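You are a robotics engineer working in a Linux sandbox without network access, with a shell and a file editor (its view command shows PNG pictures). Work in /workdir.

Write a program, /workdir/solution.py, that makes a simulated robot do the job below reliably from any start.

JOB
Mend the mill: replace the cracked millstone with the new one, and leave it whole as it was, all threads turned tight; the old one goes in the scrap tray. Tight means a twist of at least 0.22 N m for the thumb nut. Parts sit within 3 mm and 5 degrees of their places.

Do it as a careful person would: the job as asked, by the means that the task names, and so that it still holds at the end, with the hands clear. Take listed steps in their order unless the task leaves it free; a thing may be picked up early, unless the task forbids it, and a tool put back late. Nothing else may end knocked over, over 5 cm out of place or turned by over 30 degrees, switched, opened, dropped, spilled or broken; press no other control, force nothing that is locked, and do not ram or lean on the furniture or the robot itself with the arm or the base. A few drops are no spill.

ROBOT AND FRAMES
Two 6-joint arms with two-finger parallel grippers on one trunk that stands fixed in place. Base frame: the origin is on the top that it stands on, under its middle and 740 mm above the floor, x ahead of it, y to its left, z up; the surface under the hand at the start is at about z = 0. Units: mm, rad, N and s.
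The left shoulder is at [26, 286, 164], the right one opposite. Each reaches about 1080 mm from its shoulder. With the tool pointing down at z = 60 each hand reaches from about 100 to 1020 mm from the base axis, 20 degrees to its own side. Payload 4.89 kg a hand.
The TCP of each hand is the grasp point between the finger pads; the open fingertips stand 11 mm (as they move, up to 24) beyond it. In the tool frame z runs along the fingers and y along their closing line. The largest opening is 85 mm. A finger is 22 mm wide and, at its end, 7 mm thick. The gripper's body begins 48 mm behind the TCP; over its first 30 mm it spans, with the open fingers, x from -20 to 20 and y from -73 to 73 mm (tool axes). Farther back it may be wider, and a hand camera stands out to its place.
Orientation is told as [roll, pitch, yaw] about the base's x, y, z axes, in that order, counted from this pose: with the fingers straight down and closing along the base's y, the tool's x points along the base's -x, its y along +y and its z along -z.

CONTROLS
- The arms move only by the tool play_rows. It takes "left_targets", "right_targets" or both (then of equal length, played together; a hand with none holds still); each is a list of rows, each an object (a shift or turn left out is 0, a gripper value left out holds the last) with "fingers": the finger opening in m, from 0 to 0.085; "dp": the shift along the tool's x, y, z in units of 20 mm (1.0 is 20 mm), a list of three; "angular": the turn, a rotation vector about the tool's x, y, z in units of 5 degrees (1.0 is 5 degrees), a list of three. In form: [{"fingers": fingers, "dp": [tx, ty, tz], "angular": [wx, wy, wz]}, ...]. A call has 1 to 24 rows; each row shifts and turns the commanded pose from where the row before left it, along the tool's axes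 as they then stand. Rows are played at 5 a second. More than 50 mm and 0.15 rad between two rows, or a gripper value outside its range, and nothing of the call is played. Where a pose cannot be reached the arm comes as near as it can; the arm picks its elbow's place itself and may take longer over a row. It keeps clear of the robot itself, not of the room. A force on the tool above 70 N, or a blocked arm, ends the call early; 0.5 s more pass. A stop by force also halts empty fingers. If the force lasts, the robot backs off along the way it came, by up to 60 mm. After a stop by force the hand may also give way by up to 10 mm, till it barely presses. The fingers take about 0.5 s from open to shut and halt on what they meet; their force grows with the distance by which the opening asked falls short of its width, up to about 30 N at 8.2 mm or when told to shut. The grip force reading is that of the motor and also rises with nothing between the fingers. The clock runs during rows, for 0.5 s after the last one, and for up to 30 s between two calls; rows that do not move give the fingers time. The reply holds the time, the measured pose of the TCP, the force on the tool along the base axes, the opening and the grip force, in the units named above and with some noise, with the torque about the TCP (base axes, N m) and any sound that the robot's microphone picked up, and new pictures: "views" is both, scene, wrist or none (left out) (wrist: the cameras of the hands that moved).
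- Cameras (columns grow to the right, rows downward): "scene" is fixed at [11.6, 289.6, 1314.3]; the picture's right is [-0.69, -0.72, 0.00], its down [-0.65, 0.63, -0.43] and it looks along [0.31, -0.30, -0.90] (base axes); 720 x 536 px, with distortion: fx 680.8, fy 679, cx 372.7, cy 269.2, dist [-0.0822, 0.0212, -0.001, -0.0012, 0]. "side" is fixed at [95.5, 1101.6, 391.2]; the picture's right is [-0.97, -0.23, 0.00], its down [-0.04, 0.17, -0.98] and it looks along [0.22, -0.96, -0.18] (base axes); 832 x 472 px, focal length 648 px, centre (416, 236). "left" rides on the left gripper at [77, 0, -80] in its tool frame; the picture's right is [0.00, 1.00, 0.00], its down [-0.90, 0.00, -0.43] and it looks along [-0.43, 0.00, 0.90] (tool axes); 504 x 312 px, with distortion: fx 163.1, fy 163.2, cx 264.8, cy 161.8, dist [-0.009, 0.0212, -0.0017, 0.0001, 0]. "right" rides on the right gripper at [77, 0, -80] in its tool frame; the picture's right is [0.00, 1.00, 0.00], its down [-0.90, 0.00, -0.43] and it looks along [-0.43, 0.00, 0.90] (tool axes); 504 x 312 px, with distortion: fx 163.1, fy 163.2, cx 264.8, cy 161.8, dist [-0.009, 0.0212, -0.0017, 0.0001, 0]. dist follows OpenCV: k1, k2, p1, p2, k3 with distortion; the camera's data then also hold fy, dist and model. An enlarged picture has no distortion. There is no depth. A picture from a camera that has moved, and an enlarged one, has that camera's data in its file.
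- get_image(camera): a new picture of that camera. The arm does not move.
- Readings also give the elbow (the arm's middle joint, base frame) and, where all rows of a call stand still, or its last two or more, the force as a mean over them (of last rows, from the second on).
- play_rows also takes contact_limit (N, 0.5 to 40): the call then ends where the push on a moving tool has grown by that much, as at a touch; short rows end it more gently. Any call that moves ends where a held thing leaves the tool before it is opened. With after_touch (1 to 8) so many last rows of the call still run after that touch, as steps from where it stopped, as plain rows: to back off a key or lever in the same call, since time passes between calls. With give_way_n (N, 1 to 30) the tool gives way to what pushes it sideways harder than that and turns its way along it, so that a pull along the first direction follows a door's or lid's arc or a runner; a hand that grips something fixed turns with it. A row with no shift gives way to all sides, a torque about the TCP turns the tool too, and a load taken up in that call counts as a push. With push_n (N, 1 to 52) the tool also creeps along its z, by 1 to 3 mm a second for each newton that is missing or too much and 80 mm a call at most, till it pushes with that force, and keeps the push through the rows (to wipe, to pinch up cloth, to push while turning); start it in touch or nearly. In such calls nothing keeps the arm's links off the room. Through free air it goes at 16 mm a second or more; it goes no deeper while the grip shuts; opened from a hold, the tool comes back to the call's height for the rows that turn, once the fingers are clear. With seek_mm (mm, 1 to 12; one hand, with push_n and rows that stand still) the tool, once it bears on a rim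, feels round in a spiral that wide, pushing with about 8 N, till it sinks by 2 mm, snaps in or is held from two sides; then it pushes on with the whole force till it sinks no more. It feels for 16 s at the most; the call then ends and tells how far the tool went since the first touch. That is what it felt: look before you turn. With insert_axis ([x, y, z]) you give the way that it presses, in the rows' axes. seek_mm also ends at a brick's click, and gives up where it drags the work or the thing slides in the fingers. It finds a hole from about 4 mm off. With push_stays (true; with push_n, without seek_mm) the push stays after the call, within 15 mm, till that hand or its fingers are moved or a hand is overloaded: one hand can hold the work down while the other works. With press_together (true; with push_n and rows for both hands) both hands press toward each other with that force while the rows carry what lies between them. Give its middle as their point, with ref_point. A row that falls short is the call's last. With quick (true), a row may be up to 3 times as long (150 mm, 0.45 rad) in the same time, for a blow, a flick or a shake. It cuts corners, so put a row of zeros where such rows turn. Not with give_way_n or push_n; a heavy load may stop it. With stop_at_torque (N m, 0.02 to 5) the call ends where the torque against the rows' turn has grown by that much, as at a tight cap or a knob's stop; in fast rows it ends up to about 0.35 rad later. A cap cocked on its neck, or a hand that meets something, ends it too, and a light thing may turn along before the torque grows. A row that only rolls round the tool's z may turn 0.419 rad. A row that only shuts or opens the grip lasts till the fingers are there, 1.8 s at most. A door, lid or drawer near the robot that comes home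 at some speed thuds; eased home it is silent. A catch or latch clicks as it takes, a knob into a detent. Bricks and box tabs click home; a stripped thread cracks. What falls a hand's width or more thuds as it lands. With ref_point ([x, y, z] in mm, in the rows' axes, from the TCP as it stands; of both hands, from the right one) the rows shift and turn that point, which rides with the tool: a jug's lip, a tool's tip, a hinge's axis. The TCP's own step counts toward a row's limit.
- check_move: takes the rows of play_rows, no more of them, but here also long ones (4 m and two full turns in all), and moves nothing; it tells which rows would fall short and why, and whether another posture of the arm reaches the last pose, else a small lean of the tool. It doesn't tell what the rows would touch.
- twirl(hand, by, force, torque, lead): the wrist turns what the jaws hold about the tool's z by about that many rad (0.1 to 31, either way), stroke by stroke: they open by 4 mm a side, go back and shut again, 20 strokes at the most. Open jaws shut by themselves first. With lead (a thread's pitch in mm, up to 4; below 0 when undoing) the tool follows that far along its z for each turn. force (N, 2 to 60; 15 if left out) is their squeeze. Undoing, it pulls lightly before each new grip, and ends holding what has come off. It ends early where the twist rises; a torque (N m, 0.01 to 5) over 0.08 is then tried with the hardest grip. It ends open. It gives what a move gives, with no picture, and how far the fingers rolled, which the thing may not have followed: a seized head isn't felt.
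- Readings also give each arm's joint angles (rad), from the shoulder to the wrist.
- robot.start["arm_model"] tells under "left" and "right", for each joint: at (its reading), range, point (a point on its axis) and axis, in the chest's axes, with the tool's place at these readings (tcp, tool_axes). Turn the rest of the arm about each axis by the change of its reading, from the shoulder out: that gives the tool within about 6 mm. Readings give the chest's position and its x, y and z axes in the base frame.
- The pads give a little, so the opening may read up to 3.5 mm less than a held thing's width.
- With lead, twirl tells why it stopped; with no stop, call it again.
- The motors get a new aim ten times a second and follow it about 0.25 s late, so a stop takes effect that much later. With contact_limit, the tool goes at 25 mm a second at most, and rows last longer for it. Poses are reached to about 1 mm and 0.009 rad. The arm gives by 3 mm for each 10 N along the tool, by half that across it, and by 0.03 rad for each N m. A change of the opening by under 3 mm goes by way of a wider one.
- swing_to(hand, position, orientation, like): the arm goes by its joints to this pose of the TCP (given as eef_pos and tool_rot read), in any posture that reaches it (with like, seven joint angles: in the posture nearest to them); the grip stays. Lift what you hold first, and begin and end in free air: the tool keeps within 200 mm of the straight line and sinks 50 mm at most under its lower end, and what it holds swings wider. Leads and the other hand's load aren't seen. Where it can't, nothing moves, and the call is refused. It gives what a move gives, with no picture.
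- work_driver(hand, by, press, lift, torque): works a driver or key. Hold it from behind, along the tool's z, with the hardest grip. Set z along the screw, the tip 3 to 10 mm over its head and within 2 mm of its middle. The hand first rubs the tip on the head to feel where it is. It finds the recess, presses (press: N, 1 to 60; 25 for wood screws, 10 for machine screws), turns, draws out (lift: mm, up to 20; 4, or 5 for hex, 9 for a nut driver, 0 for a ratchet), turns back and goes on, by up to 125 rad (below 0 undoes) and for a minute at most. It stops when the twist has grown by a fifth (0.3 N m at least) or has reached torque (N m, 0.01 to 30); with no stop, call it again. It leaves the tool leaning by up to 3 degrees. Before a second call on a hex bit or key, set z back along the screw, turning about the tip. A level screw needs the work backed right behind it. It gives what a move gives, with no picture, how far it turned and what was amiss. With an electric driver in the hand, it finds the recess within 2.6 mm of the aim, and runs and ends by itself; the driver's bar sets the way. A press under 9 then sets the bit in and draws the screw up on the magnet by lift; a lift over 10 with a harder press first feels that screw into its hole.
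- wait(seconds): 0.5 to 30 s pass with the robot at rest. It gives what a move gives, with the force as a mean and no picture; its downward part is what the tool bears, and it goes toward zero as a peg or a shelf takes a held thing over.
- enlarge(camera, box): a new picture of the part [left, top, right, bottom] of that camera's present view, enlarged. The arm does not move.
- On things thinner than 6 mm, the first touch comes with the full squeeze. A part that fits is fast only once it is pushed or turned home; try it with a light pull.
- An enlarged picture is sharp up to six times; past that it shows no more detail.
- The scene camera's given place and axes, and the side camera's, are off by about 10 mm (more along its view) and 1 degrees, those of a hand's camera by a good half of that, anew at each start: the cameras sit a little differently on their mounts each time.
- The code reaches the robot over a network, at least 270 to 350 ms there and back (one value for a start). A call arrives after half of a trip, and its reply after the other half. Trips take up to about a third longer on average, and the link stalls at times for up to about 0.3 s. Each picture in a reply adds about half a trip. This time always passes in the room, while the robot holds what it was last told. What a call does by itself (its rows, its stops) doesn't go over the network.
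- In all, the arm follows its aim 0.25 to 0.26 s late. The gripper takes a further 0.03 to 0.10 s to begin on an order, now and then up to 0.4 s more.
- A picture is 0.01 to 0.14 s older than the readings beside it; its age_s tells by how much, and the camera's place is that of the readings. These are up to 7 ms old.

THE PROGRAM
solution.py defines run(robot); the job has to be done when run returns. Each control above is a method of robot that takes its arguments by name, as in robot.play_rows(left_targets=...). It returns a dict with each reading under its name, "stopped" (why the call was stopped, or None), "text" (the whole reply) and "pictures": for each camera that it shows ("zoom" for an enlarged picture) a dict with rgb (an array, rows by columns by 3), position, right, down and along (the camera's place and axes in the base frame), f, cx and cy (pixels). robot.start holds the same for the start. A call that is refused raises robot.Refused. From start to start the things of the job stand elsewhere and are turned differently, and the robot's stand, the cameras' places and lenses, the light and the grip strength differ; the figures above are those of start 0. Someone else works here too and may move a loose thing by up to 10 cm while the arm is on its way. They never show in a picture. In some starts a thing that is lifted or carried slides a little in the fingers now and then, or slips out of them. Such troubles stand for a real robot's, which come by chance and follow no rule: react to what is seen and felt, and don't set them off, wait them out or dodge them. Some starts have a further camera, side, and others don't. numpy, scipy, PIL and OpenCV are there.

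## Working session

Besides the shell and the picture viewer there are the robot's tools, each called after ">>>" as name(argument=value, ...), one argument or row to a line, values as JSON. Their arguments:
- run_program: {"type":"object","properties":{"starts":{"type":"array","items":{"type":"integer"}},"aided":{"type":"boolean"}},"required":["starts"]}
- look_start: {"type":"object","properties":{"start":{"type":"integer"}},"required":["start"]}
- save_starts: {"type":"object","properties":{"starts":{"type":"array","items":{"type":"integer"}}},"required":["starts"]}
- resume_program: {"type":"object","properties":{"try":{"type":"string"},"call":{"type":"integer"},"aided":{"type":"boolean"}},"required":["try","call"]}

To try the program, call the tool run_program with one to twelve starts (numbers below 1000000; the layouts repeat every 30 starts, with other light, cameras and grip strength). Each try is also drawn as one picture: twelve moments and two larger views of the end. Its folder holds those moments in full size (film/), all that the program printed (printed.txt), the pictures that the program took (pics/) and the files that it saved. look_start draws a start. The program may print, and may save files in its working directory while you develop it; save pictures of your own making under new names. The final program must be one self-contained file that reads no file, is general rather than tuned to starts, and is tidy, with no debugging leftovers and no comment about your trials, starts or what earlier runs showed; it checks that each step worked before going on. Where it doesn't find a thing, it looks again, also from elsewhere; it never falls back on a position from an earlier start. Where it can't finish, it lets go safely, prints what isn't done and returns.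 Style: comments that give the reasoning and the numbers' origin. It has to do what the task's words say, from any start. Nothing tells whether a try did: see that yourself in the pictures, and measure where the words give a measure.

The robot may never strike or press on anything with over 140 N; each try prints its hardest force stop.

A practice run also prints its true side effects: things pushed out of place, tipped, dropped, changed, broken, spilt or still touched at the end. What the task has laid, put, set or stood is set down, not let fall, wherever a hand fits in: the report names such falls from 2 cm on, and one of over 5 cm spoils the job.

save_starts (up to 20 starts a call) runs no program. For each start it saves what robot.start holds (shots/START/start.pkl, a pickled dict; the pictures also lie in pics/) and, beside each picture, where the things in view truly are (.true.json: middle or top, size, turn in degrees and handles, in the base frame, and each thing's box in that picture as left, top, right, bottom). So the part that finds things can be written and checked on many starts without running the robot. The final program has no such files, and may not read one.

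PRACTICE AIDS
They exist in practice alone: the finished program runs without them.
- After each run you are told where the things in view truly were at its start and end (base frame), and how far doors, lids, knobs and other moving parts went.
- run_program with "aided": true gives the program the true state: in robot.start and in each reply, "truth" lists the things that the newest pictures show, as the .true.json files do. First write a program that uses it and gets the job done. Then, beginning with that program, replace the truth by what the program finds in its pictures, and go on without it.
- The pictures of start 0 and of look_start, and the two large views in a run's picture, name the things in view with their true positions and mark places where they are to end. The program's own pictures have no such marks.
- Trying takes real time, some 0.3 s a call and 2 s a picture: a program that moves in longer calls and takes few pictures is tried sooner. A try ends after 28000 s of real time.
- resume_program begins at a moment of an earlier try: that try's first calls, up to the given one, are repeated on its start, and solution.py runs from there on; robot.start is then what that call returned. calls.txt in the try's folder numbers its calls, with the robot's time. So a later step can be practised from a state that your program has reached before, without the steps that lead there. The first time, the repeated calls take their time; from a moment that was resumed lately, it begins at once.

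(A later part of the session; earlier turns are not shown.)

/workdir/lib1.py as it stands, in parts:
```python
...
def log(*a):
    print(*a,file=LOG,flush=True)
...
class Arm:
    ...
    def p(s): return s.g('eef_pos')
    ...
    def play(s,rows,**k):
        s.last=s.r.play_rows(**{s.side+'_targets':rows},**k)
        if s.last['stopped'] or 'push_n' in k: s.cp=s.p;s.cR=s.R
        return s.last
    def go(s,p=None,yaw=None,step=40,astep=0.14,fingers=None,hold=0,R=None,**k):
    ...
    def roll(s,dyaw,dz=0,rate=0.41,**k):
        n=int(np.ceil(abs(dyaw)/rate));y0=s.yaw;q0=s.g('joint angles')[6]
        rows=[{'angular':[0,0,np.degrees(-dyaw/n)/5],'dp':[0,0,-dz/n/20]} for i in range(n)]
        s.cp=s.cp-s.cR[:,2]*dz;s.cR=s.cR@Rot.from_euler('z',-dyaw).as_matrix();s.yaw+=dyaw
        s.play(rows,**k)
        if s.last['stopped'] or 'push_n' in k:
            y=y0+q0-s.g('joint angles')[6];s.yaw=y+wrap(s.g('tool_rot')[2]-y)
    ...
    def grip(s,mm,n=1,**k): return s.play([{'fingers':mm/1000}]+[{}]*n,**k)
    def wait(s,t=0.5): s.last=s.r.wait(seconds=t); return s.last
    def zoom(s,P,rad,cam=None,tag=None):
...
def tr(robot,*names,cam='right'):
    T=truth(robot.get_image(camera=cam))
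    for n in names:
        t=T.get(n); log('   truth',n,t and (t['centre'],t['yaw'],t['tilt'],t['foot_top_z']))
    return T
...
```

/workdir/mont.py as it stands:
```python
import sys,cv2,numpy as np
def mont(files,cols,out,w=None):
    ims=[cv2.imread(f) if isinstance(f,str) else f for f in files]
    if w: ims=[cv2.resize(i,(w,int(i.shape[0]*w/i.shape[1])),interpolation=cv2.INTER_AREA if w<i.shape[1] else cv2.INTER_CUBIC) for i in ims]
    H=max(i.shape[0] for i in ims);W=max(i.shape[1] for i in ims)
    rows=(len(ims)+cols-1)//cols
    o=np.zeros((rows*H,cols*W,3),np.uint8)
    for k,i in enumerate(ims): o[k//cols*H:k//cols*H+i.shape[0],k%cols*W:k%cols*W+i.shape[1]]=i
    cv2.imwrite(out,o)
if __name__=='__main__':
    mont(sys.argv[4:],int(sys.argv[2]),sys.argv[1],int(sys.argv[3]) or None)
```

>>> run_program(
  starts=[1,3,7,11,17,20],
  aided=true,
)

```text
start 1: the program ran to its end; ended at 75 s after 52 calls; force stops 0; side effects: none; picture: runs/010_start1/film.png
truly, at the start (base frame, mm): new millstone middle [344.0, 228.0, 25.0], turned 1.0 degrees; mill crank middle [271.0, 4.0, 113.0], turned -90.0 degrees; thumb nut middle [270.0, 40.0, 104.0], turned -90.0 degrees; cracked millstone middle [270.0, 40.0, 71.0], turned -90.0 degrees; scrap tray top [197.0, -182.0, 4.0], turned -91.0 degrees; leaflet middle [514.0, -82.0, 133.0], turned -94.0 degrees; press spindle middle [330.0, 365.0, 56.0], turned -90.0 degrees; scrap tray middle [197.0, -182.0, 13.0], turned -91.0 degrees; spindle holder middle [330.0, 365.0, 18.0], turned -90.0 degrees
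truly, at the end (base frame, mm): new millstone middle [344.0, 227.0, 25.0], turned 0.0 degrees; mill crank middle [271.0, 4.0, 113.0], turned -90.0 degrees; thumb nut middle [270.0, 40.0, 104.0], turned -90.0 degrees; cracked millstone middle [270.0, 40.0, 71.0], turned -90.0 degrees; scrap tray top [197.0, -182.0, 4.0], turned -91.0 degrees; press spindle middle [330.0, 365.0, 56.0], turned -90.0 degrees; spindle holder middle [330.0, 365.0, 18.0], turned -90.0 degrees; wing nut middle [236.0, 385.0, 12.0], turned -50.0 degrees; pressing block middle [330.0, 470.0, 18.0], turned -90.0 degrees; wing nut middle [236.0, 470.0, 12.0], turned -90.0 degrees; cross beam middle [146.0, 450.0, 14.0], turned -87.0 degrees; leaflet middle [514.0, -82.0, 133.0], turned -94.0 degrees

start 3: the program ran to its end; ended at 83 s after 58 calls; force stops 0; side effects: none; picture: runs/010_start3/film.png
truly, at the start (base frame, mm): new millstone middle [118.0, 240.0, 25.0], turned 94.0 degrees; mill crank middle [321.0, 4.0, 113.0], turned -90.0 degrees; thumb nut middle [320.0, 40.0, 104.0], turned -90.0 degrees; cracked millstone middle [320.0, 40.0, 71.0], turned -90.0 degrees; scrap tray top [310.0, -210.0, 4.0], turned -76.0 degrees; leaflet middle [577.0, -32.0, 133.0], turned -97.0 degrees; press spindle middle [380.0, 365.0, 56.0], turned -90.0 degrees; leaflet middle [594.0, 660.0, 133.0], turned -90.0 degrees; spindle holder middle [380.0, 365.0, 18.0], turned -90.0 degrees; pressing block middle [380.0, 470.0, 18.0], turned -90.0 degrees; scrap tray middle [310.0, -210.0, 13.0], turned -76.0 degrees
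truly, at the end (base frame, mm): new millstone middle [118.0, 240.0, 25.0], turned 90.0 degrees; mill crank middle [321.0, 4.0, 113.0], turned -90.0 degrees; thumb nut middle [320.0, 40.0, 104.0], turned -90.0 degrees; cracked millstone middle [320.0, 40.0, 71.0], turned -90.0 degrees; scrap tray top [310.0, -210.0, 4.0], turned -76.0 degrees; wing nut middle [286.0, 385.0, 12.0], turned -50.0 degrees; cross beam middle [196.0, 450.0, 14.0], turned -87.0 degrees; press spindle middle [380.0, 365.0, 56.0], turned -90.0 degrees; wing nut middle [286.0, 470.0, 12.0], turned -90.0 degrees; spindle holder middle [380.0, 365.0, 18.0], turned -90.0 degrees; pressing block middle [380.0, 470.0, 18.0], turned -90.0 degrees

start 7: the program ran to its end; ended at 75 s after 52 calls; force stops 0; side effects: none; picture: runs/010_start7/film.png
truly, at the start (base frame, mm): new millstone middle [132.0, 42.0, 25.0], turned -120.0 degrees; mill crank middle [371.0, -46.0, 113.0], turned -90.0 degrees; thumb nut middle [370.0, -10.0, 104.0], turned -90.0 degrees; cracked millstone middle [370.0, -10.0, 71.0], turned -90.0 degrees; scrap tray top [296.0, -242.0, 4.0], turned -111.0 degrees; leaflet middle [606.0, 75.0, 133.0], turned -95.0 degrees; press spindle middle [430.0, 315.0, 56.0], turned -90.0 degrees; spindle holder middle [430.0, 315.0, 18.0], turned -90.0 degrees; scrap tray middle [296.0, -242.0, 13.0], turned -111.0 degrees; wing nut middle [336.0, 335.0, 12.0], turned -50.0 degrees
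truly, at the end (base frame, mm): new millstone middle [132.0, 43.0, 25.0], turned -90.0 degrees; mill crank middle [371.0, -46.0, 113.0], turned -90.0 degrees; thumb nut middle [370.0, -10.0, 104.0], turned -90.0 degrees; cracked millstone middle [370.0, -10.0, 71.0], turned -90.0 degrees; scrap tray top [296.0, -242.0, 4.0], turned -111.0 degrees; scrap tray middle [296.0, -242.0, 13.0], turned -111.0 degrees; wing nut middle [336.0, 335.0, 12.0], turned -50.0 degrees; cross beam middle [246.0, 400.0, 14.0], turned -87.0 degrees; press spindle middle [430.0, 315.0, 56.0], turned -90.0 degrees; spindle holder middle [430.0, 315.0, 18.0], turned -90.0 degrees

start 11: the program ran to its end; ended at 75 s after 52 calls; force stops 0; side effects: none; picture: runs/010_start11/film.png
truly, at the start (base frame, mm): new millstone middle [47.0, 158.0, 25.0], turned 138.0 degrees; mill crank middle [321.0, 4.0, 113.0], turned -90.0 degrees; thumb nut middle [320.0, 40.0, 104.0], turned -90.0 degrees; cracked millstone middle [320.0, 40.0, 71.0], turned -90.0 degrees; scrap tray top [315.0, -187.0, 4.0], turned -105.0 degrees; press spindle middle [380.0, 365.0, 56.0], turned -90.0 degrees; leaflet middle [573.0, -14.0, 133.0], turned -85.0 degrees; scrap tray middle [315.0, -187.0, 13.0], turned -105.0 degrees; spindle holder middle [380.0, 365.0, 18.0], turned -90.0 degrees
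truly, at the end (base frame, mm): new millstone middle [46.0, 158.0, 25.0], turned 180.0 degrees; mill crank middle [321.0, 4.0, 113.0], turned -90.0 degrees; thumb nut middle [320.0, 40.0, 104.0], turned -90.0 degrees; cracked millstone middle [320.0, 40.0, 71.0], turned -90.0 degrees; scrap tray top [315.0, -187.0, 4.0], turned -105.0 degrees; cross beam middle [196.0, 450.0, 14.0], turned -87.0 degrees; wing nut middle [286.0, 385.0, 12.0], turned -50.0 degrees; press spindle middle [380.0, 365.0, 56.0], turned -90.0 degrees; spindle holder middle [380.0, 365.0, 18.0], turned -90.0 degrees; wing nut middle [286.0, 470.0, 12.0], turned -90.0 degrees

start 17: the program ran to its end; ended at 76 s after 52 calls; force stops 0; side effects: none; picture: runs/010_start17/film.png
truly, at the start (base frame, mm): new millstone middle [112.0, -130.0, 25.0], turned 58.0 degrees; mill crank middle [371.0, -246.0, 113.0], turned -90.0 degrees; thumb nut middle [371.0, -210.0, 104.0], turned -90.0 degrees; cracked millstone middle [371.0, -210.0, 71.0], turned -90.0 degrees; scrap tray top [327.0, -413.0, 4.0], turned -100.0 degrees; press spindle middle [430.0, 115.0, 56.0], turned -90.0 degrees; leaflet middle [625.0, -176.0, 133.0], turned -96.0 degrees; spindle holder middle [430.0, 115.0, 18.0], turned -90.0 degrees; wing nut middle [335.0, 135.0, 12.0], turned -50.0 degrees; scrap tray middle [327.0, -413.0, 13.0], turned -100.0 degrees; pressing block middle [430.0, 220.0, 18.0], turned -90.0 degrees; wing nut middle [335.0, 220.0, 12.0], turned -90.0 degrees
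truly, at the end (base frame, mm): new millstone middle [113.0, -129.0, 25.0], turned 90.0 degrees; mill crank middle [371.0, -246.0, 113.0], turned -90.0 degrees; thumb nut middle [371.0, -210.0, 104.0], turned -90.0 degrees; cracked millstone middle [371.0, -210.0, 71.0], turned -90.0 degrees; scrap tray top [327.0, -413.0, 4.0], turned -100.0 degrees; wing nut middle [335.0, 135.0, 12.0], turned -50.0 degrees; cross beam middle [245.0, 200.0, 14.0], turned -87.0 degrees; scrap tray middle [327.0, -413.0, 13.0], turned -100.0 degrees; press spindle middle [430.0, 115.0, 56.0], turned -90.0 degrees; spindle holder middle [430.0, 115.0, 18.0], turned -90.0 degrees; wing nut middle [335.0, 220.0, 12.0], turned -90.0 degrees

start 20: the program ran to its end; ended at 72 s after 52 calls; force stops 0; side effects: none; picture: runs/010_start20/film.png
truly, at the start (base frame, mm): new millstone middle [254.0, 197.0, 25.0], turned 13.0 degrees; mill crank middle [321.0, 4.0, 113.0], turned -90.0 degrees; thumb nut middle [320.0, 40.0, 104.0], turned -90.0 degrees; cracked millstone middle [320.0, 40.0, 71.0], turned -90.0 degrees; scrap tray top [314.0, -169.0, 4.0], turned -78.0 degrees; leaflet middle [572.0, -30.0, 133.0], turned -85.0 degrees; press spindle middle [380.0, 365.0, 56.0], turned -90.0 degrees; spindle holder middle [380.0, 365.0, 18.0], turned -90.0 degrees; scrap tray middle [314.0, -169.0, 13.0], turned -78.0 degrees; pressing block middle [380.0, 470.0, 18.0], turned -90.0 degrees; wing nut middle [286.0, 385.0, 12.0], turned -50.0 degrees
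truly, at the end (base frame, mm): new millstone middle [254.0, 197.0, 25.0], turned 0.0 degrees; mill crank middle [321.0, 4.0, 113.0], turned -90.0 degrees; thumb nut middle [320.0, 40.0, 104.0], turned -90.0 degrees; cracked millstone middle [320.0, 40.0, 71.0], turned -90.0 degrees; scrap tray top [314.0, -169.0, 4.0], turned -78.0 degrees; press spindle middle [380.0, 365.0, 56.0], turned -90.0 degrees; wing nut middle [286.0, 385.0, 12.0], turned -50.0 degrees; spindle holder middle [380.0, 365.0, 18.0], turned -90.0 degrees; cross beam middle [196.0, 450.0, 14.0], turned -87.0 degrees; wing nut middle [286.0, 470.0, 12.0], turned -90.0 degrees; pressing block middle [380.0, 470.0, 18.0], turned -90.0 degrees; leaflet middle [572.0, -30.0, 133.0], turned -85.0 degrees; scrap tray middle [314.0, -169.0, 13.0], turned -78.0 degrees
```

```bash
cd /workdir; for d in $(ls -d runs/* | tail -6); do echo $d; sed 's/; the commanded pose now.*//; s/ e \[.* gap/ gap/' $d/log.txt | grep -v '^survey\|^grip' | cut -c1-200 | tr '\n' ';' | sed 's/truth new millstone//g; s/  */ /g'; echo; done
```

```text
runs/010_start1
left t 9.7 p [-154. 711.3 427.2] gap 85.2 stop;overstone t 47.3 p [406.1 226.8 219.8] gap 85.3 stop; ([344.0, 228.0, 25.0], 1.0, 0, [0.0, 50.0]);low t 50.6 p [345.1 227.6 118.5] gap 41.0 stop; ([344.0, 228.0, 25.0], 1.0, 0, [0.0, 50.0]);atnew t 55.0 p [344.8 228.2 61.5] gap 41.0 stop; ([344.0, 228.0, 25.0], 1.0, 0, [0.0, 50.0]);new up t 59.6 p [344.5 227. 189.6] gap 22.1 stop; ([344.0, 227.0, 153.0], 1.0, 0, [128.0, 178.0]);carried t 63.2 p [271.1 38.8 229.1] gap 22.1 stop; ([270.0, 38.0, 192.0], 0.0, 0, [167.0, 218.0]);carried t 66.9 p [344.8 227.6 188.3] gap 22.1 stop; ([344.0, 227.0, 151.0], 0.0, 0, [126.0, 177.0]);down t 71.4 p [344.4 226.5 62.3] gap 22.1 stop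 stopped in row 9 (right hand): the force on the tool changed by as much as was asked;
runs/010_start11
left t 10.1 p [-154.7 712.6 429.7] gap 85.3 stop;overstone t 46.4 p [107.2 159.2 220.1] gap 85.5 stop; ([47.0, 158.0, 25.0], 138.0, 0, [0.0, 50.0]);low t 50.2 p [ 46.9 159.4 121. ] gap 40.4 stop; ([47.0, 158.0, 25.0], 138.0, 0, [0.0, 50.0]);atnew t 54.5 p [ 49.2 158.9 62.3] gap 40.4 stop; ([47.0, 158.0, 25.0], 138.0, 0, [0.0, 50.0]);new up t 59.4 p [ 47.9 157.6 190.3] gap 22.0 stop; ([47.0, 158.0, 153.0], 138.0, 0, [128.0, 178.0]);carried t 63.6 p [320. 39. 229.] gap 22.0 stop; ([319.0, 39.0, 192.0], -180.0, 0, [166.0, 217.0]);carried t 67.8 p [ 48.9 160.2 189.2] gap 22.0 stop; ([47.0, 160.0, 152.0], -180.0, 0, [127.0, 178.0]);down t 72.3 p [ 47.5 158. 62.5] gap 22.0 stop stopped in row 8 (right hand): the force on the tool changed by as much as was asked;
runs/010_start17
left t 11.9 p [-151.8 711.7 431.2] gap 85.5 stop;overstone t 48.3 p [ 171.2 -129.3 219.2] gap 85.2 stop; ([112.0, -130.0, 25.0], 58.0, 0, [0.0, 50.0]);low t 51.6 p [ 112.1 -130.4 119. ] gap 40.7 stop; ([112.0, -130.0, 25.0], 58.0, 0, [0.0, 50.0]);atnew t 55.8 p [ 112.3 -129.2 60.3] gap 40.7 stop; ([112.0, -130.0, 25.0], 58.0, 0, [0.0, 50.0]);new up t 60.4 p [ 111.3 -128.6 189.8] gap 21.8 stop; ([111.0, -128.0, 152.0], 58.0, 0, [127.0, 177.0]);carried t 64.3 p [ 371.1 -211.6 229.3] gap 21.8 stop; ([371.0, -212.0, 192.0], 90.0, 0, [167.0, 217.0]);carried t 68.2 p [ 112. -128.5 188.7] gap 21.8 stop; ([111.0, -128.0, 151.0], 90.0, 0, [126.0, 177.0]);down t 72.5 p [ 112.8 -129.5 63. ] gap 21.8 stop stopped in row 8 (right hand): the force on the tool changed by as much as was asked;
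runs/010_start20
left t 10.2 p [-153.7 711.2 429.1] gap 85.1 stop;overstone t 46.0 p [314.4 197.7 218.7] gap 85.5 stop; ([254.0, 197.0, 25.0], 13.0, 0, [0.0, 50.0]);low t 49.1 p [254.7 197.2 121.4] gap 40.3 stop; ([254.0, 197.0, 25.0], 13.0, 0, [0.0, 50.0]);atnew t 53.3 p [253.8 197.5 62. ] gap 40.3 stop; ([254.0, 197.0, 25.0], 13.0, 0, [0.0, 50.0]);new up t 57.8 p [254.2 195.8 188.9] gap 21.9 stop; ([254.0, 196.0, 151.0], 13.0, 0, [126.0, 176.0]);carried t 61.2 p [319.2 36.8 228.6] gap 21.9 stop; ([319.0, 37.0, 191.0], 0.0, 0, [166.0, 216.0]);carried t 64.9 p [253.4 198.2 189.2] gap 21.9 stop; ([254.0, 198.0, 152.0], 0.0, 0, [127.0, 177.0]);down t 69.4 p [253.5 196.6 62.6] gap 21.9 stop stopped in row 8 (right hand): the force on the tool changed by as much as was asked;
runs/010_start3
left t 10.9 p [-153. 710.4 431.2] gap 85.3 stop;overstone t 47.7 p [178.4 240.7 219.4] gap 85.1 stop; ([118.0, 240.0, 25.0], 94.0, 0, [0.0, 50.0]);low t 50.8 p [119. 240.6 119.6] gap 40.0 stop; ([118.0, 240.0, 25.0], 94.0, 0, [0.0, 50.0]);atnew t 55.0 p [118.8 240.5 61.8] gap 40.0 stop; ([118.0, 240.0, 25.0], 94.0, 0, [0.0, 50.0]);new up t 59.9 p [118.3 240.1 186.3] gap 0.1 stop stopped in row 9 (right hand): the held thing left the tool; the commanded pose is now the measured one; ([116.0, 243.0, 25.0], 94.0, 0, [0.0, 50.0]);atnew t 63.6 p [117.9 240.1 62.3] gap 39.9 stop; ([116.0, 243.0, 25.0], 94.0, 0, [0.0, 50.0]);new up t 68.5 p [117.4 239.2 190.9] gap 21.8 stop; ([116.0, 239.0, 152.0], 94.0, 0, [127.0, 177.0]);carried t 72.4 p [320.3 39. 229.4] gap 21.8 stop; ([319.0, 39.0, 186.0], 90.0, 2, [160.0, 213.0]);carried t 76.4 p [117.9 240.6 190.6] gap 21.8 stop; ([117.0, 241.0, 148.0], 90.0, 2, [122.0, 174.0]);down t 80.2 p [118.7 239.6 69.5] gap 21.8 stop stopped in row 5 (right hand):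 the force on the tool changed by as much as was asked;
runs/010_start7
left t 10.9 p [-150.6 710.1 428.2] gap 85.2 stop;overstone t 47.2 p [191.6 42.7 219.9] gap 85.2 stop; ([132.0, 42.0, 25.0], -120.0, 0, [0.0, 50.0]);low t 50.6 p [131.8 41.8 120.3] gap 39.8 stop; ([132.0, 42.0, 25.0], -120.0, 0, [0.0, 50.0]);atnew t 54.8 p [131.8 42.7 62.3] gap 39.8 stop; ([132.0, 42.0, 25.0], -120.0, 0, [0.0, 50.0]);new up t 59.3 p [131. 41.7 190.3] gap 21.7 stop; ([131.0, 42.0, 153.0], -120.0, 0, [128.0, 178.0]);carried t 63.2 p [372. -8.7 229.1] gap 21.7 stop; ([371.0, -9.0, 192.0], -90.0, 0, [166.0, 217.0]);carried t 67.1 p [133.3 44.2 188.3] gap 21.7 stop; ([133.0, 44.0, 151.0], -90.0, 0, [126.0, 177.0]);down t 71.6 p [132.2 43. 62.6] gap 21.7 stop stopped in row 8 (right hand): the force on the tool changed by as much as was asked;
```

```bash
cd /workdir; python3 - <<E
import pickle,cv2,mont,glob
ims=[]
for d in sorted(glob.glob('runs/010_*')):
    ims.append(pickle.load(open(d+'/survey0.pkl','rb'))['pics']['right']['rgb'][:,:,::-1].copy())
    for t in 'cal0 new0 heldnew2'.split():
        D=pickle.load(open(d+'/'+t+'.pkl','rb'))
        im=D['zoom']['rgb'][:,:,::-1].copy();cv2.putText(im,d[-7:],(5,20),0,.7,(255,0,255),2);ims.append(im)
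mont.mont(ims,4,'v/a.png',480)
E
```

```text
(no output)
```

View /workdir/v/a.png

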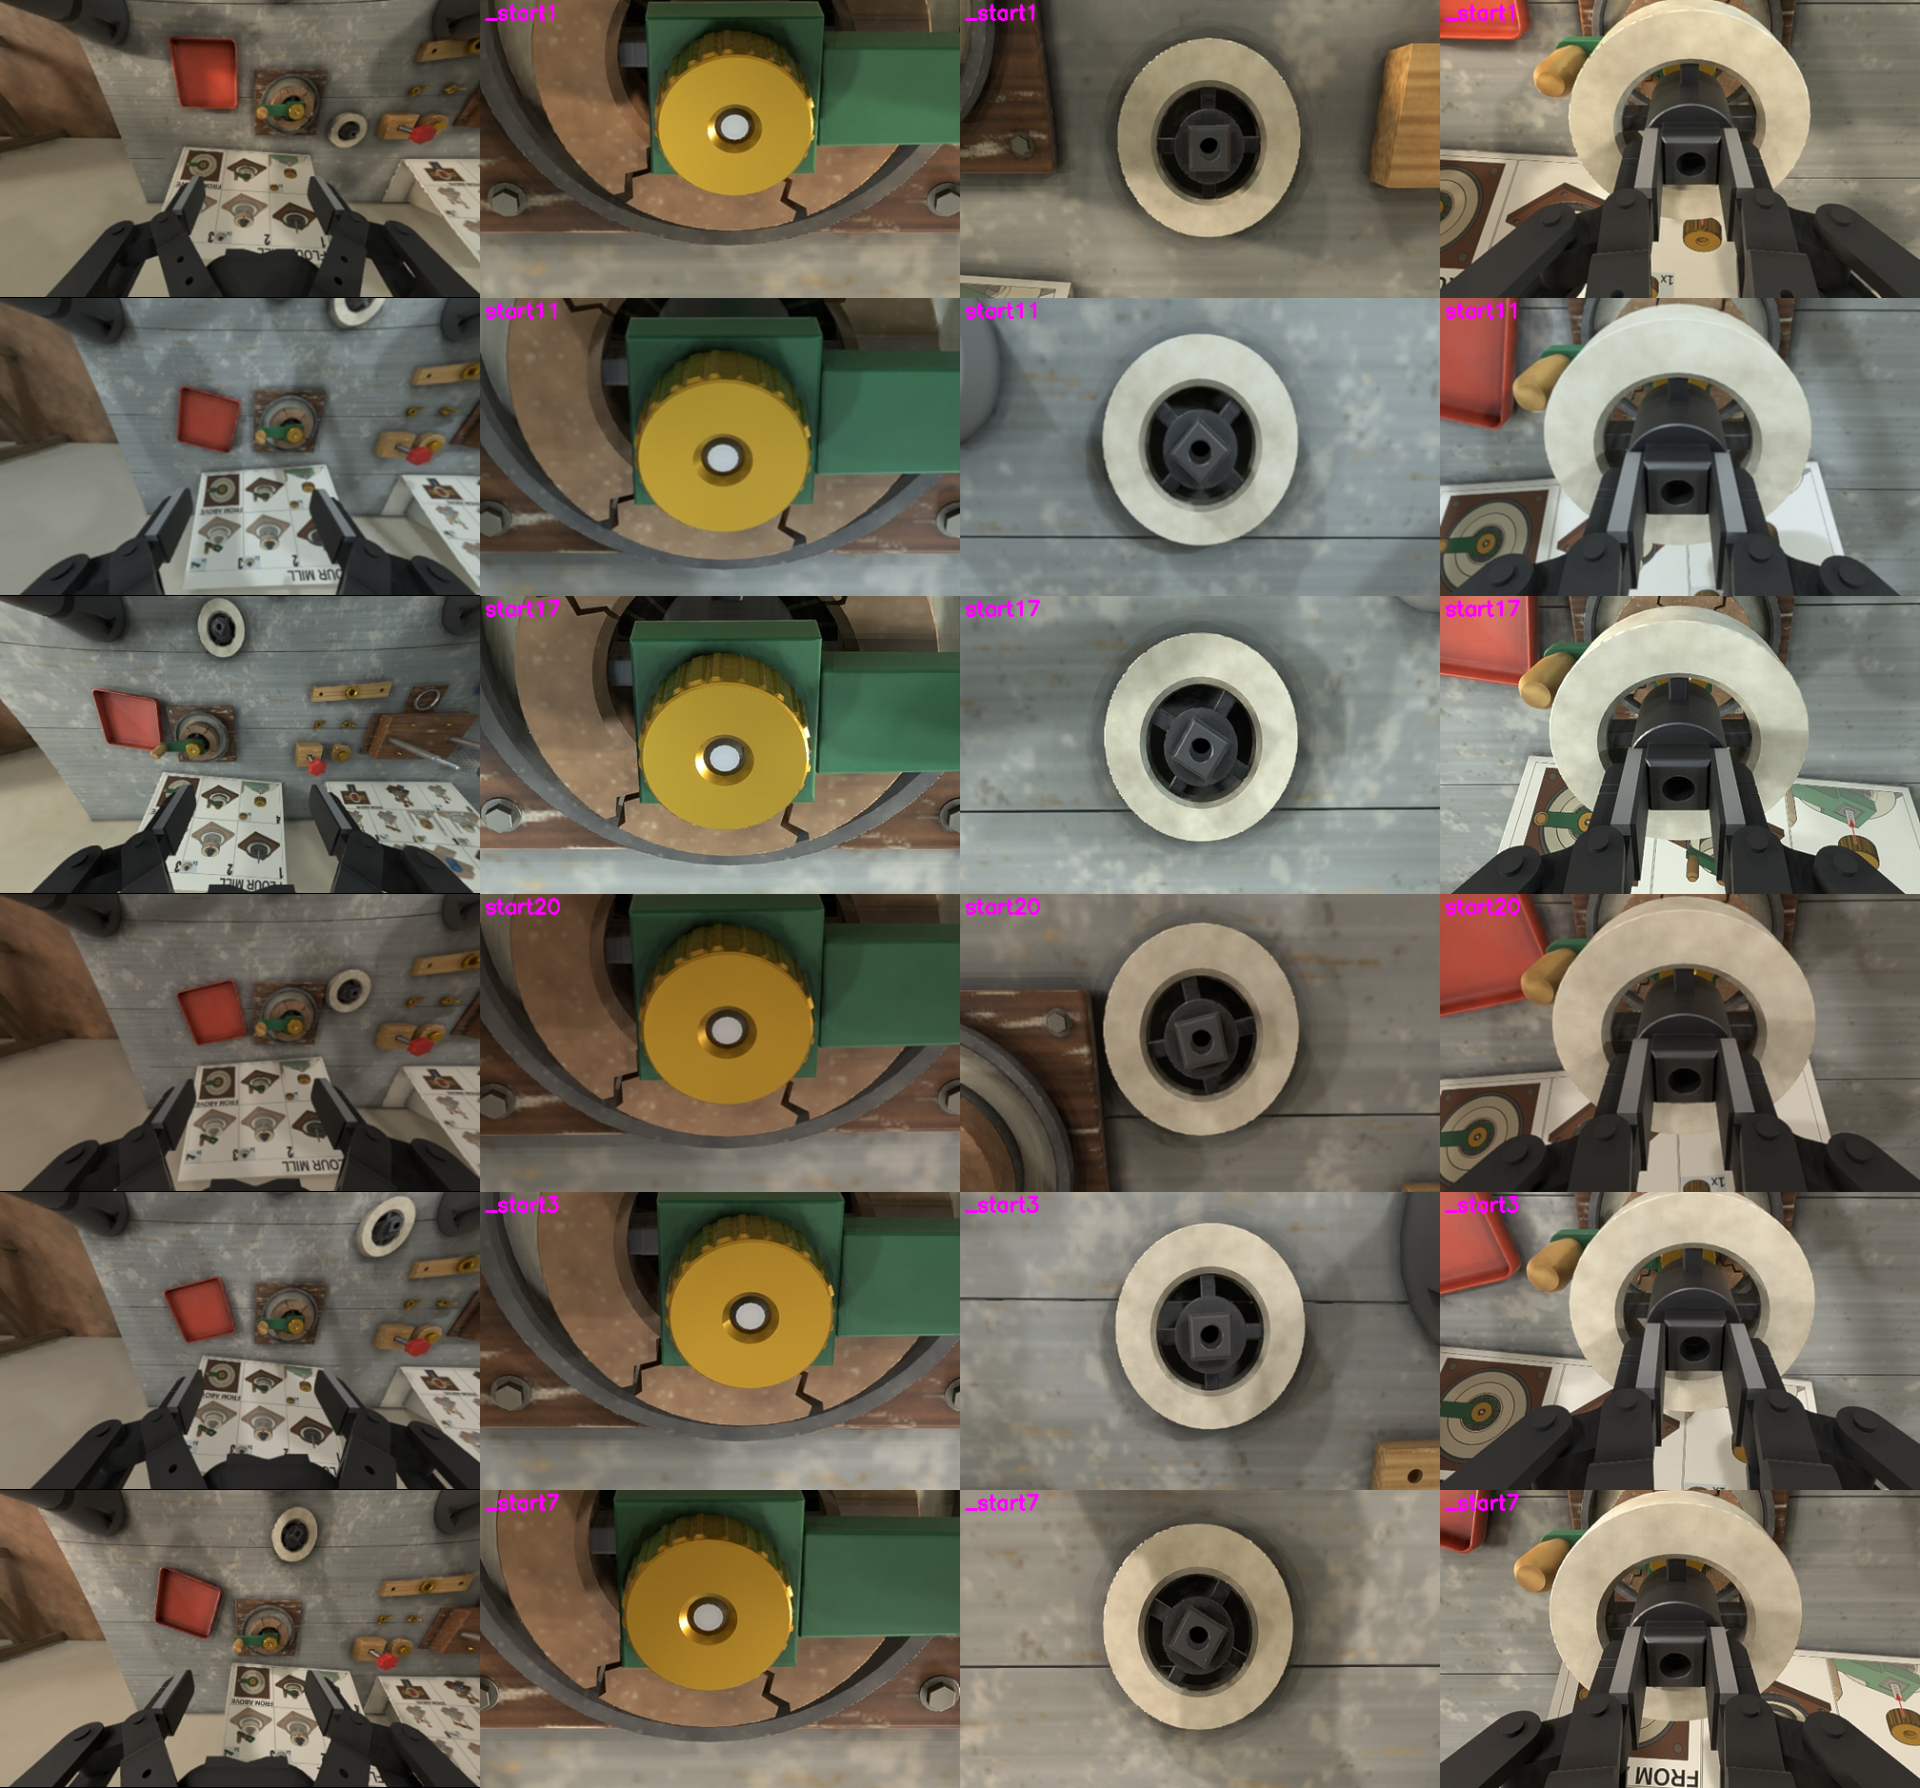

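```bash
cd /workdir; cat > per0.py <<'E'
import numpy as np,cv2,pickle,glob
from scipy.spatial.transform import Rotation as Rot
from scipy.optimize import least_squares
np.set_printoptions(precision=2,suppress=True,linewidth=200)
class View:
    def __init__(s,pic,mount=np.zeros(6)):
        s.pic=pic;s.rgb=pic['rgb'].astype(np.float32)
        ax=np.array([pic['right'],pic['down'],pic['along']])
        s.pos=pic['position']+mount[:3]@ax
        s.axes=Rot.from_rotvec(mount[3:]).as_matrix()@ax
        s.f=np.array([pic['f'],pic.get('fy',pic['f'])]);s.c=np.array([pic['cx'],pic['cy']])
    def project(s,P):
        q=(P-s.pos)@s.axes.T
        return q[...,:2]/q[...,2:]*s.f+s.c
    def plane(s,uv,z):
        d=np.concatenate([(uv-s.c)/s.f,np.ones(uv.shape[:-1]+(1,))],-1)@s.axes
        return s.pos+d*((z-s.pos[2])/d[...,2:])
    def rect(s,c,z,half,res):
        g=np.arange(-half,half,res);X,Y=np.meshgrid(g,g)
        uv=s.project(np.stack([c[0]+X,c[1]-Y,0*X+z],-1)).astype(np.float32)
        return cv2.remap(s.pic['rgb'],uv[...,0],uv[...,1],cv2.INTER_CUBIC)
def tip(pic):
    im=cv2.GaussianBlur(pic['rgb'].astype(np.float32),(0,0),1);r,g,b=cv2.split(im)
    gold=((np.minimum(r,g)-b)/(r+g+b+20)>0.2).astype(np.uint8)
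    cs,_=cv2.findContours(gold,cv2.RETR_EXTERNAL,cv2.CHAIN_APPROX_NONE);c=max(cs,key=cv2.contourArea)
    m=np.zeros_like(gold);cv2.fillPoly(m,[c],1);m=cv2.erode(m,np.ones((25,25)))
    w=im.min(2)*m;t=np.percentile(w[m>0],99)*.75
    k=cv2.morphologyEx((w>t).astype(np.uint8),cv2.MORPH_OPEN,np.ones((5,5)))
    n,l,st,ce=cv2.connectedComponentsWithStats(k);i=1+st[1:,4].argmax()
    return ce[i],st[i,4]
def calib(d,z=111,verbose=True):
    P=[pickle.load(open(f,'rb'))['zoom'] for f in sorted(glob.glob(d+'/cal*.pkl'))]
    T=[tip(p) for p in P]
    def res(x): return np.concatenate([(View(p,x[:6]).project(np.array([x[6],x[7],z]))-t[0])/p['f']*np.linalg.norm(p['position']-[x[6],x[7],z]) for p,t in zip(P,T)]+[x[:3]/6*.1,x[3:6]/.01*.1])
    x0=np.r_[np.zeros(6),View(P[0]).plane(T[0][0],z)[:2]]
    r=least_squares(res,x0,x_scale=[1,1,1,.01,.01,.01,1,1])
    if verbose: print(d,r.x[:3],np.degrees(r.x[3:6]),r.x[6:],'res',r.fun[:-6])
    return r.x
if __name__=='__main__':
    for d in ['runs/008_start10']+sorted(glob.glob('runs/010*')): calib(d)
E
python3 per0.py
```

```text
runs/008_start10 [-3.04  1.44  5.17] [ 0.74 -0.44 -0.93] [370.84 -10.61] res [-0.09 -0.06 -0.06 -0.05  0.03  0.17  0.19 -0.18  0.06  0.01 -0.07  0.16  0.1  -0.16 -0.07  0.07 -0.07  0.03]
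runs/010_start1 [ -3.45   3.95 -11.24] [ 0.33 -0.07 -0.34] [269.67  40.6 ] res [ 0.04 -0.05  0.   -0.01  0.    0.    0.04  0.07 -0.09 -0.01]
runs/010_start11 [-0.22 -2.39  4.86] [-0.15 -0.31  0.5 ] [320.28  39.21] res [ 0.02  0.02 -0.02  0.01  0.   -0.    0.   -0.01  0.   -0.02]
runs/010_start17 [ 1.18 -2.7   0.91] [ 0.21  0.4  -0.02] [ 370.3  -210.36] res [ 0.03  0.1   0.02 -0.01 -0.01  0.01 -0.1   0.06  0.05 -0.15]
runs/010_start20 [-1.2  -0.29  3.53] [ 0.57 -0.17 -0.47] [321.38  39.8 ] res [ 0.1  -0.04 -0.   -0.01  0.01  0.01  0.03  0.12 -0.13 -0.08]
runs/010_start3 [-6.61  5.55 -2.23] [-0.37 -0.44  0.31] [320.8   39.35] res [ 0.03  0.01 -0.03  0.01  0.01 -0.01  0.01  0.01 -0.02 -0.03]
runs/010_start7 [2.97 4.71 8.73] [-1.    0.61 -0.33] [371.53  -7.83] res [-0.69  1.15 -0.01  0.04  0.01 -0.02 -1.03 -0.78  1.73 -0.38]
```

```bash
cd /workdir; python3 - <<'E'
from per0 import *
import mont
d='runs/008_start10';x=calib(d,verbose=False);m=x[:6];c=x[6:]
def L(t,d=d,m=m): return View(pickle.load(open(d+'/'+t+'.pkl','rb'))['zoom'],m)
def grid(im,half,res,step):
    im=im[:,:,::-1].copy();n=im.shape[0]
    for v in np.arange(-half,half+1):
        if v%step==0:
            k=int((v+half)/res);cv2.line(im,(k,n//2-4),(k,n//2+4),(255,0,255),1);cv2.line(im,(n//2-4,k),(n//2+4,k),(255,0,255),1)
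    return im
ims=[grid(L('cal%d'%k).rect(c,112,20,1/15),20,1/15,2) for k in (0,3)]
ims.append(grid(L('tablenut').rect([200.7,61.3],16,20,1/15),20,1/15,2))
ims.append(grid(L('tablecrank').rect([190,-75],12,60,.2),60,.2,5))
ims.append(grid(L('new0').rect([373,198],26,60,.2),60,.2,5))
ims.append(grid(L('new1').rect([373,198],50,20,1/15),20,1/15,2))
mont.mont(ims,3,'v/a.png')
E
```

```text
(no output)
```

View /workdir/v/a.png

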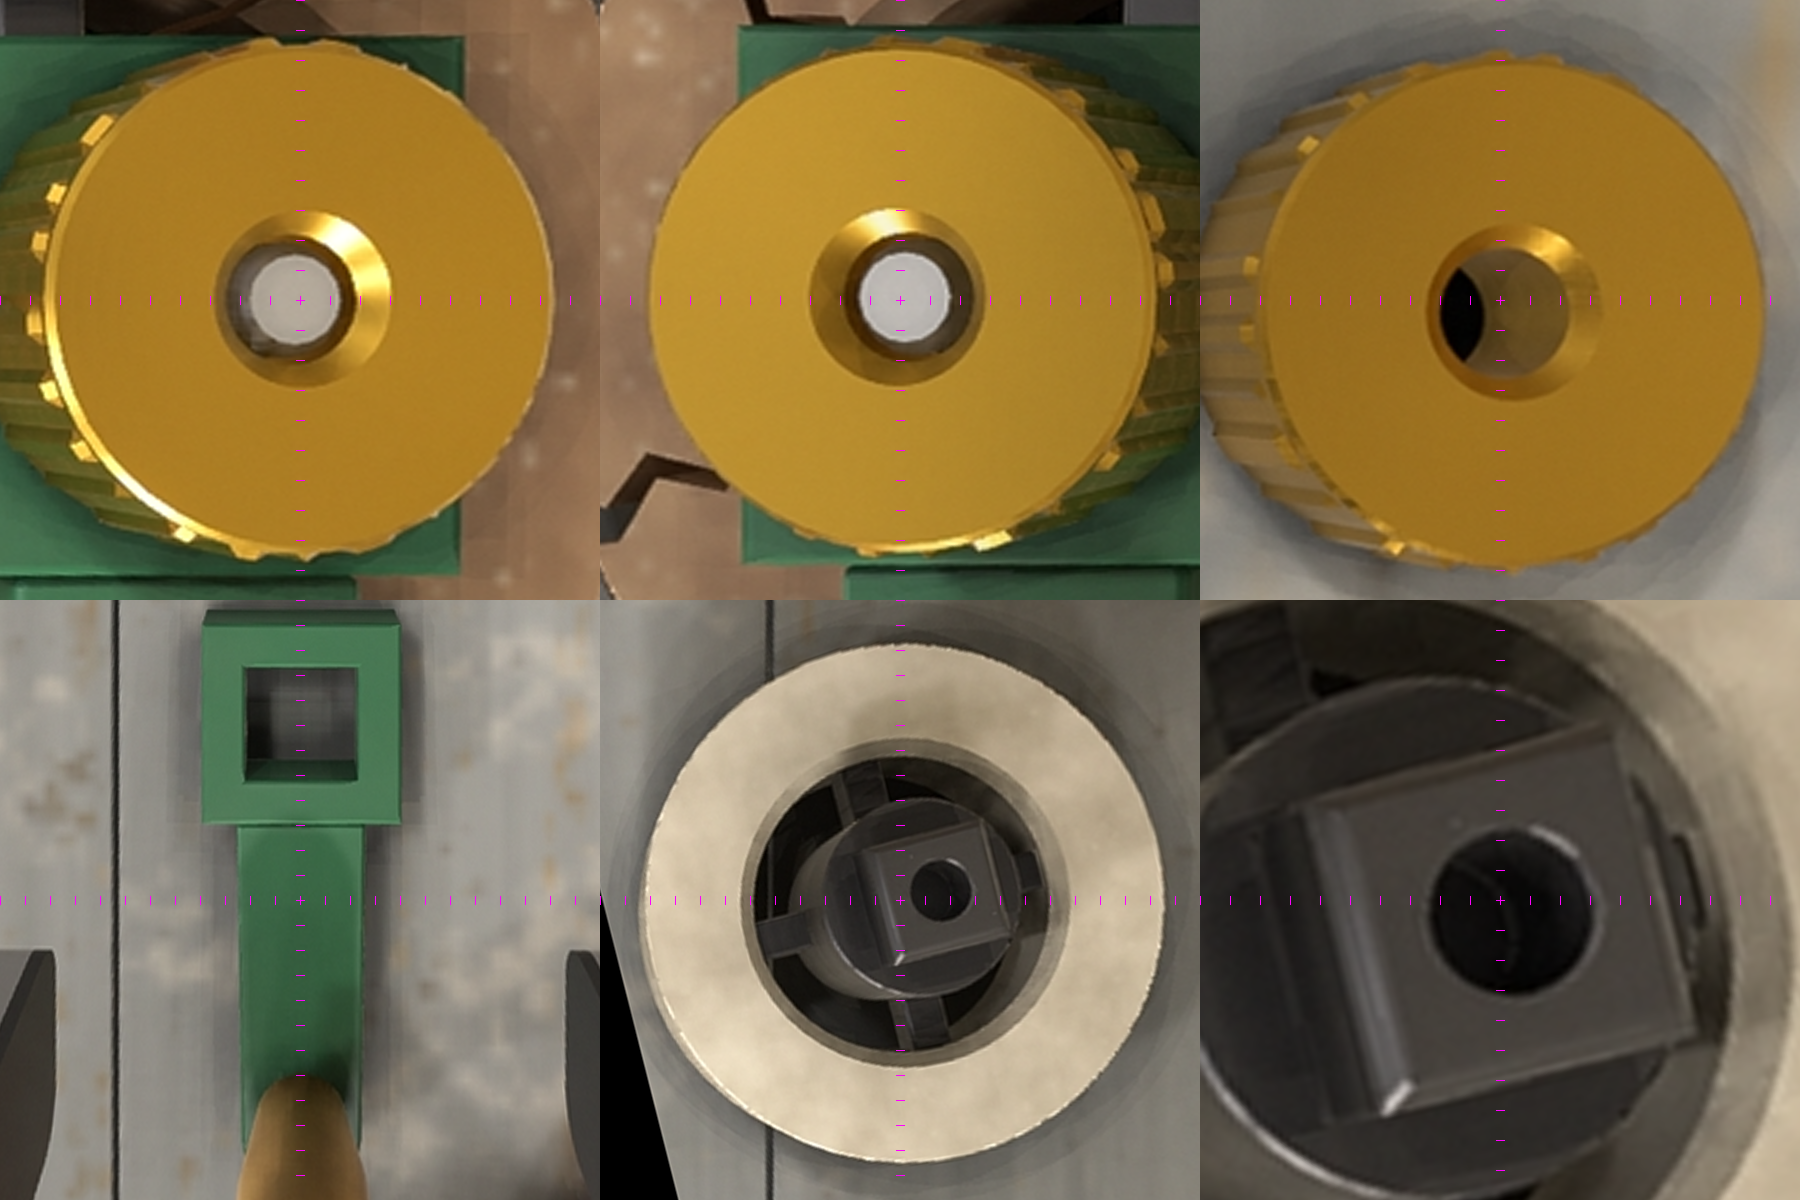

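```bash
cd /workdir; python3 - <<'E'
from per0 import *
for d in ['runs/008_start10']:
    D=[pickle.load(open(f,'rb')) for f in sorted(glob.glob(d+'/cal*.pkl'))]
    P=[q['zoom'] for q in D]
    T=[tip(p) for p in P]
    for q in D:
        p=q['zoom'];print(q['p'],(p['position']-q['p'])@q['R'],np.array([p['right'],p['down'],p['along']]).dot(q['R']).ravel()*100,p['f'],p['cx'],p['cy'])
    for z in (111.3,):
        def res(x):
            o=[]
            for p,t,q in zip(P,T,D):
                v=View(p,x[:6]);W=Rot.from_rotvec([x[8],x[9],0]).as_matrix();v.pos=q['p']+W@(v.pos-q['p']);v.axes=v.axes@W.T
                o.append((v.project(np.array([x[6],x[7],z]))-t[0])/p['f']*np.linalg.norm(p['position']-[x[6],x[7],z]))
            return np.concatenate(o+[x[:3]/6*.05,x[3:6]/.01*.05])
        x0=np.r_[np.zeros(6),370,-10,0,0]
        r=least_squares(res,x0,x_scale=[1,1,1,.01,.01,.01,1,1,.01,.01])
        print(r.x[:3],np.degrees(r.x[3:6]),r.x[6:8],r.x[8:]*1000,'res',r.fun[:-6])
E
```

```text
[372.  -10.1 179.1] [ 76.5  -0.6 -80.6] [  0.07 100.     0.01 -90.27   0.07 -43.02 -43.02   0.02  90.27] 864.2 250.9 136.3
[371.1  -9.9 179.9] [ 76.44   0.32 -80.35] [  0.2  100.     0.02 -90.31   0.19 -42.94 -42.94   0.07  90.31] 862.9 261.3 131.0
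[370.6  -9.9 179.8] [ 77.44  -0.63 -80.26] [  0.19 100.    -0.08 -90.3    0.14 -42.99 -42.99   0.15  90.3 ] 862.9 250.9 125.8
[370.7  -9.6 179.9] [ 77.16   0.31 -80.23] [  0.02 100.     0.01 -90.26   0.02 -43.05 -43.05  -0.02  90.26] 873.5 256.2 128.1
[370.7 -10.6 258.3] [ 77.56   0.22 -80.25] [  0.06 100.    -0.08 -90.2    0.02 -43.17 -43.17   0.09  90.2 ] 1243.7 261.8 303.0
[370.9  49.8 259.3] [ 77.66  -0.49 -80.24] [  0.1  100.     0.03 -90.23   0.1  -43.1  -43.1    0.02  90.23] 1111.4 250.7 583.1
[431.3  -9.9 260.1] [ 76.34  -0.42 -80.17] [  0.03 100.     0.11 -90.32   0.08 -42.92 -42.92  -0.09  90.32] 1111.0 254.1 596.6
[370.4  60.6 180.6] [ 76.34  -0.68 -80.37] [  0.02 100.    -0.08 -90.32  -0.02 -42.93 -42.93   0.08  90.32] 875.1 621.0 128.0
[369.8 -77.9 179.6] [ 76.44  -0.62 -80.57] [  0.   100.     0.16 -90.32   0.07 -42.9  -42.9   -0.15  90.32] 875.1 -102.9 128.0
[-3.24  1.59  4.89] [ 0.73 -0.51 -0.88] [370.77 -10.45] [1.68 0.78] res [-0.02 -0.07 -0.07 -0.09  0.06  0.23  0.15 -0.15  0.1  -0.02 -0.07  0.1   0.05 -0.08 -0.09  0.05 -0.09  0.03]
```

```bash
cd /workdir; python3 - <<'E'
from per0 import *
for d in ['runs/008_start10']+sorted(glob.glob('runs/010*')):
    D=[pickle.load(open(f,'rb')) for f in sorted(glob.glob(d+'/*.pkl')) if 'survey' not in f and 'side' not in f]
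    A=np.vstack([np.hstack([q['R'],np.eye(3)[:,:2]]) for q in D]);b=np.concatenate([q['full']['position']-q['p'] for q in D])
    x=np.linalg.lstsq(A,b,rcond=None)[0];c=calib(d,111.3,False)
    print(d,x,'rms',np.std(A@x-b).round(2),'max',np.abs(A@x-b).max().round(2),'axis',c[6:]-x[3:])
E
```

```text
runs/008_start10 [ 76.87  -0.08 -80.35   0.47  -0.49] rms 0.21 max 1.14 axis [370.37 -10.13]
runs/010_start1 [ 76.9    0.05 -80.51  -0.71   0.58] rms 0.23 max 0.55 axis [270.38  40.02]
runs/010_start11 [ 77.07   0.05 -80.29  -0.11  -0.79] rms 0.19 max 0.54 axis [320.4   40.01]
runs/010_start17 [ 77.02  -0.07 -80.32  -0.37  -0.49] rms 0.15 max 0.33 axis [ 370.68 -209.87]
runs/010_start20 [ 76.9   -0.02 -80.39   0.84   0.11] rms 0.21 max 0.48 axis [320.54  39.68]
runs/010_start3 [ 76.96  -0.03 -80.42   0.2   -0.73] rms 0.28 max 0.87 axis [320.59  40.08]
runs/010_start7 [ 76.89  -0.06 -80.32   0.58   0.39] rms 0.18 max 0.37 axis [370.95  -8.21]
```

```bash
cd /workdir; grep -n " 30[5-9]\.\| 31[01]\." runs/009_start10/calls.txt; cat > exp.py <<'E'
def run(robot):
    A=Arm(robot,'right');up=np.array([0,0,1.]);c=np.array([370.5,-10.,0]);h=-np.pi/2
    A.st('start')
    for mode in ('own','builtin'):
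      for dx,dy,dw in ((0,0,0),(1.3,0,0),(0,-1.3,0),(1,1,2),(-2.2,0,0),(0,3,0)):
        log('---',mode,dx,dy,dw)
        A.go(c+[dx,dy+.5,124],h+np.radians(dw),step=4,hold=1)
        A.z(105,step=1.5,contact_limit=5);A.st('touch')
        if mode=='own':
            for i in range(5):
                if A.p[2]<109.5: break
                A.z(A.p[2]-3,step=3,hold=3);A.st('  press')
                F=A.F
                A.go(A.cp+np.r_[F[:2]*.15,0],hold=2);A.st('  yield')
        elif A.p[2]>109.5:
            A.play([{}]*10,push_n=10,give_way_n=1.5);A.st('  push')
            if A.p[2]>109.5:
                A.play([{}]*4,push_n=10,seek_mm=4);A.st('  seek')
        tr(robot,'mill crank','new millstone')
        A.z(126,step=4);A.st('out')
    A.go(c+[0,.5,124],h,step=4,hold=1);A.z(105,step=1.5,contact_limit=5);A.play([{}]*10,push_n=10,give_way_n=1.5);A.st('  push')
    A.grip(56);A.z(170,hold=1);A.zoom(c+96*up,50,tag='crankon');tr(robot,'mill crank','new millstone')
    A.go([200,60,170],0,fingers=50);T=tr(robot,'thumb nut')['thumb nut'];h=T['centre']
    A.go([h[0],h[1],45]);A.z(25.5,step=4,contact_limit=5);A.st('atnut');A.grip(0);A.st('grip')
    A.z(165,step=15);A.go(c+165*up,3.4);A.z(142,step=6,hold=2);A.st('over');tr(robot,'thumb nut')
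    A.z(120,step=1.2,contact_limit=4);A.st('nut on');tr(robot,'thumb nut')
    z=A.p[2]
    A.z(z-1.2,hold=3);A.st('press')
    for i in range(5):
        A.roll(-5.6,-1.1,stop_at_torque=0.15);A.st('turned');tr(robot,'thumb nut','mill crank')
        if A.last['stopped']: break
        z=A.p[2]
        if i<2: A.z(z+2,hold=3);A.st('pull');A.z(z)
        A.grip(46,0);A.roll(5.6);A.go(c+z*up);A.grip(0)
    A.wait();A.st('end')
E
cat lib1.py exp.py > solution.py
```

```text
246:246 305.9 s play_rows
247:247 307.7 s play_rows
248:248 308.0 s get_image
249:249 308.4 s enlarge
250:250 311.1 s play_rows
251:251 311.4 s get_image
```

>>> resume_program(
  try="009_start10",
  call=247,
  aided=true,
)

```text
start 10: the program ran to its end; ended at 655 s after 176 calls; force stops 1, the hardest at 72 N; side effects: fm nut is still touched; picture: runs/011_start10/film.png
truly, at the start (base frame, mm): new millstone middle [373.0, 198.0, 25.0], turned 105.0 degrees; mill crank middle [371.0, -46.0, 113.0], turned -90.0 degrees; thumb nut middle [370.0, -10.0, 104.0], turned -90.0 degrees; cracked millstone middle [370.0, -10.0, 71.0], turned -90.0 degrees; scrap tray top [285.0, -242.0, 4.0], turned -121.0 degrees; press spindle middle [430.0, 315.0, 56.0], turned -90.0 degrees; spindle holder middle [430.0, 315.0, 18.0], turned -90.0 degrees; leaflet middle [617.0, -60.0, 133.0], turned -83.0 degrees; pressing block middle [430.0, 420.0, 18.0], turned -90.0 degrees; wing nut middle [336.0, 335.0, 12.0], turned -50.0 degrees; scrap tray middle [285.0, -242.0, 13.0], turned -121.0 degrees; wing nut middle [336.0, 420.0, 12.0], turned -90.0 degrees
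truly, at the end (base frame, mm): new millstone middle [374.0, 199.0, 25.0], turned 105.0 degrees; mill crank middle [190.0, -75.0, 29.0], turned -90.0 degrees; thumb nut middle [370.0, -10.0, 106.0], turned -134.0 degrees; cracked millstone middle [284.0, -242.0, 29.0], turned -90.0 degrees; scrap tray top [285.0, -242.0, 4.0], turned -121.0 degrees; leaflet middle [617.0, -60.0, 133.0], turned -83.0 degrees; scrap tray middle [285.0, -242.0, 13.0], turned -121.0 degrees; press spindle middle [430.0, 315.0, 56.0], turned -90.0 degrees; spindle holder middle [430.0, 315.0, 18.0], turned -90.0 degrees; wing nut middle [336.0, 335.0, 12.0], turned -50.0 degrees; cross beam middle [246.0, 400.0, 14.0], turned -87.0 degrees; wing nut middle [336.0, 420.0, 12.0], turned -90.0 degrees; pressing block middle [430.0, 420.0, 18.0], turned -90.0 degrees
```

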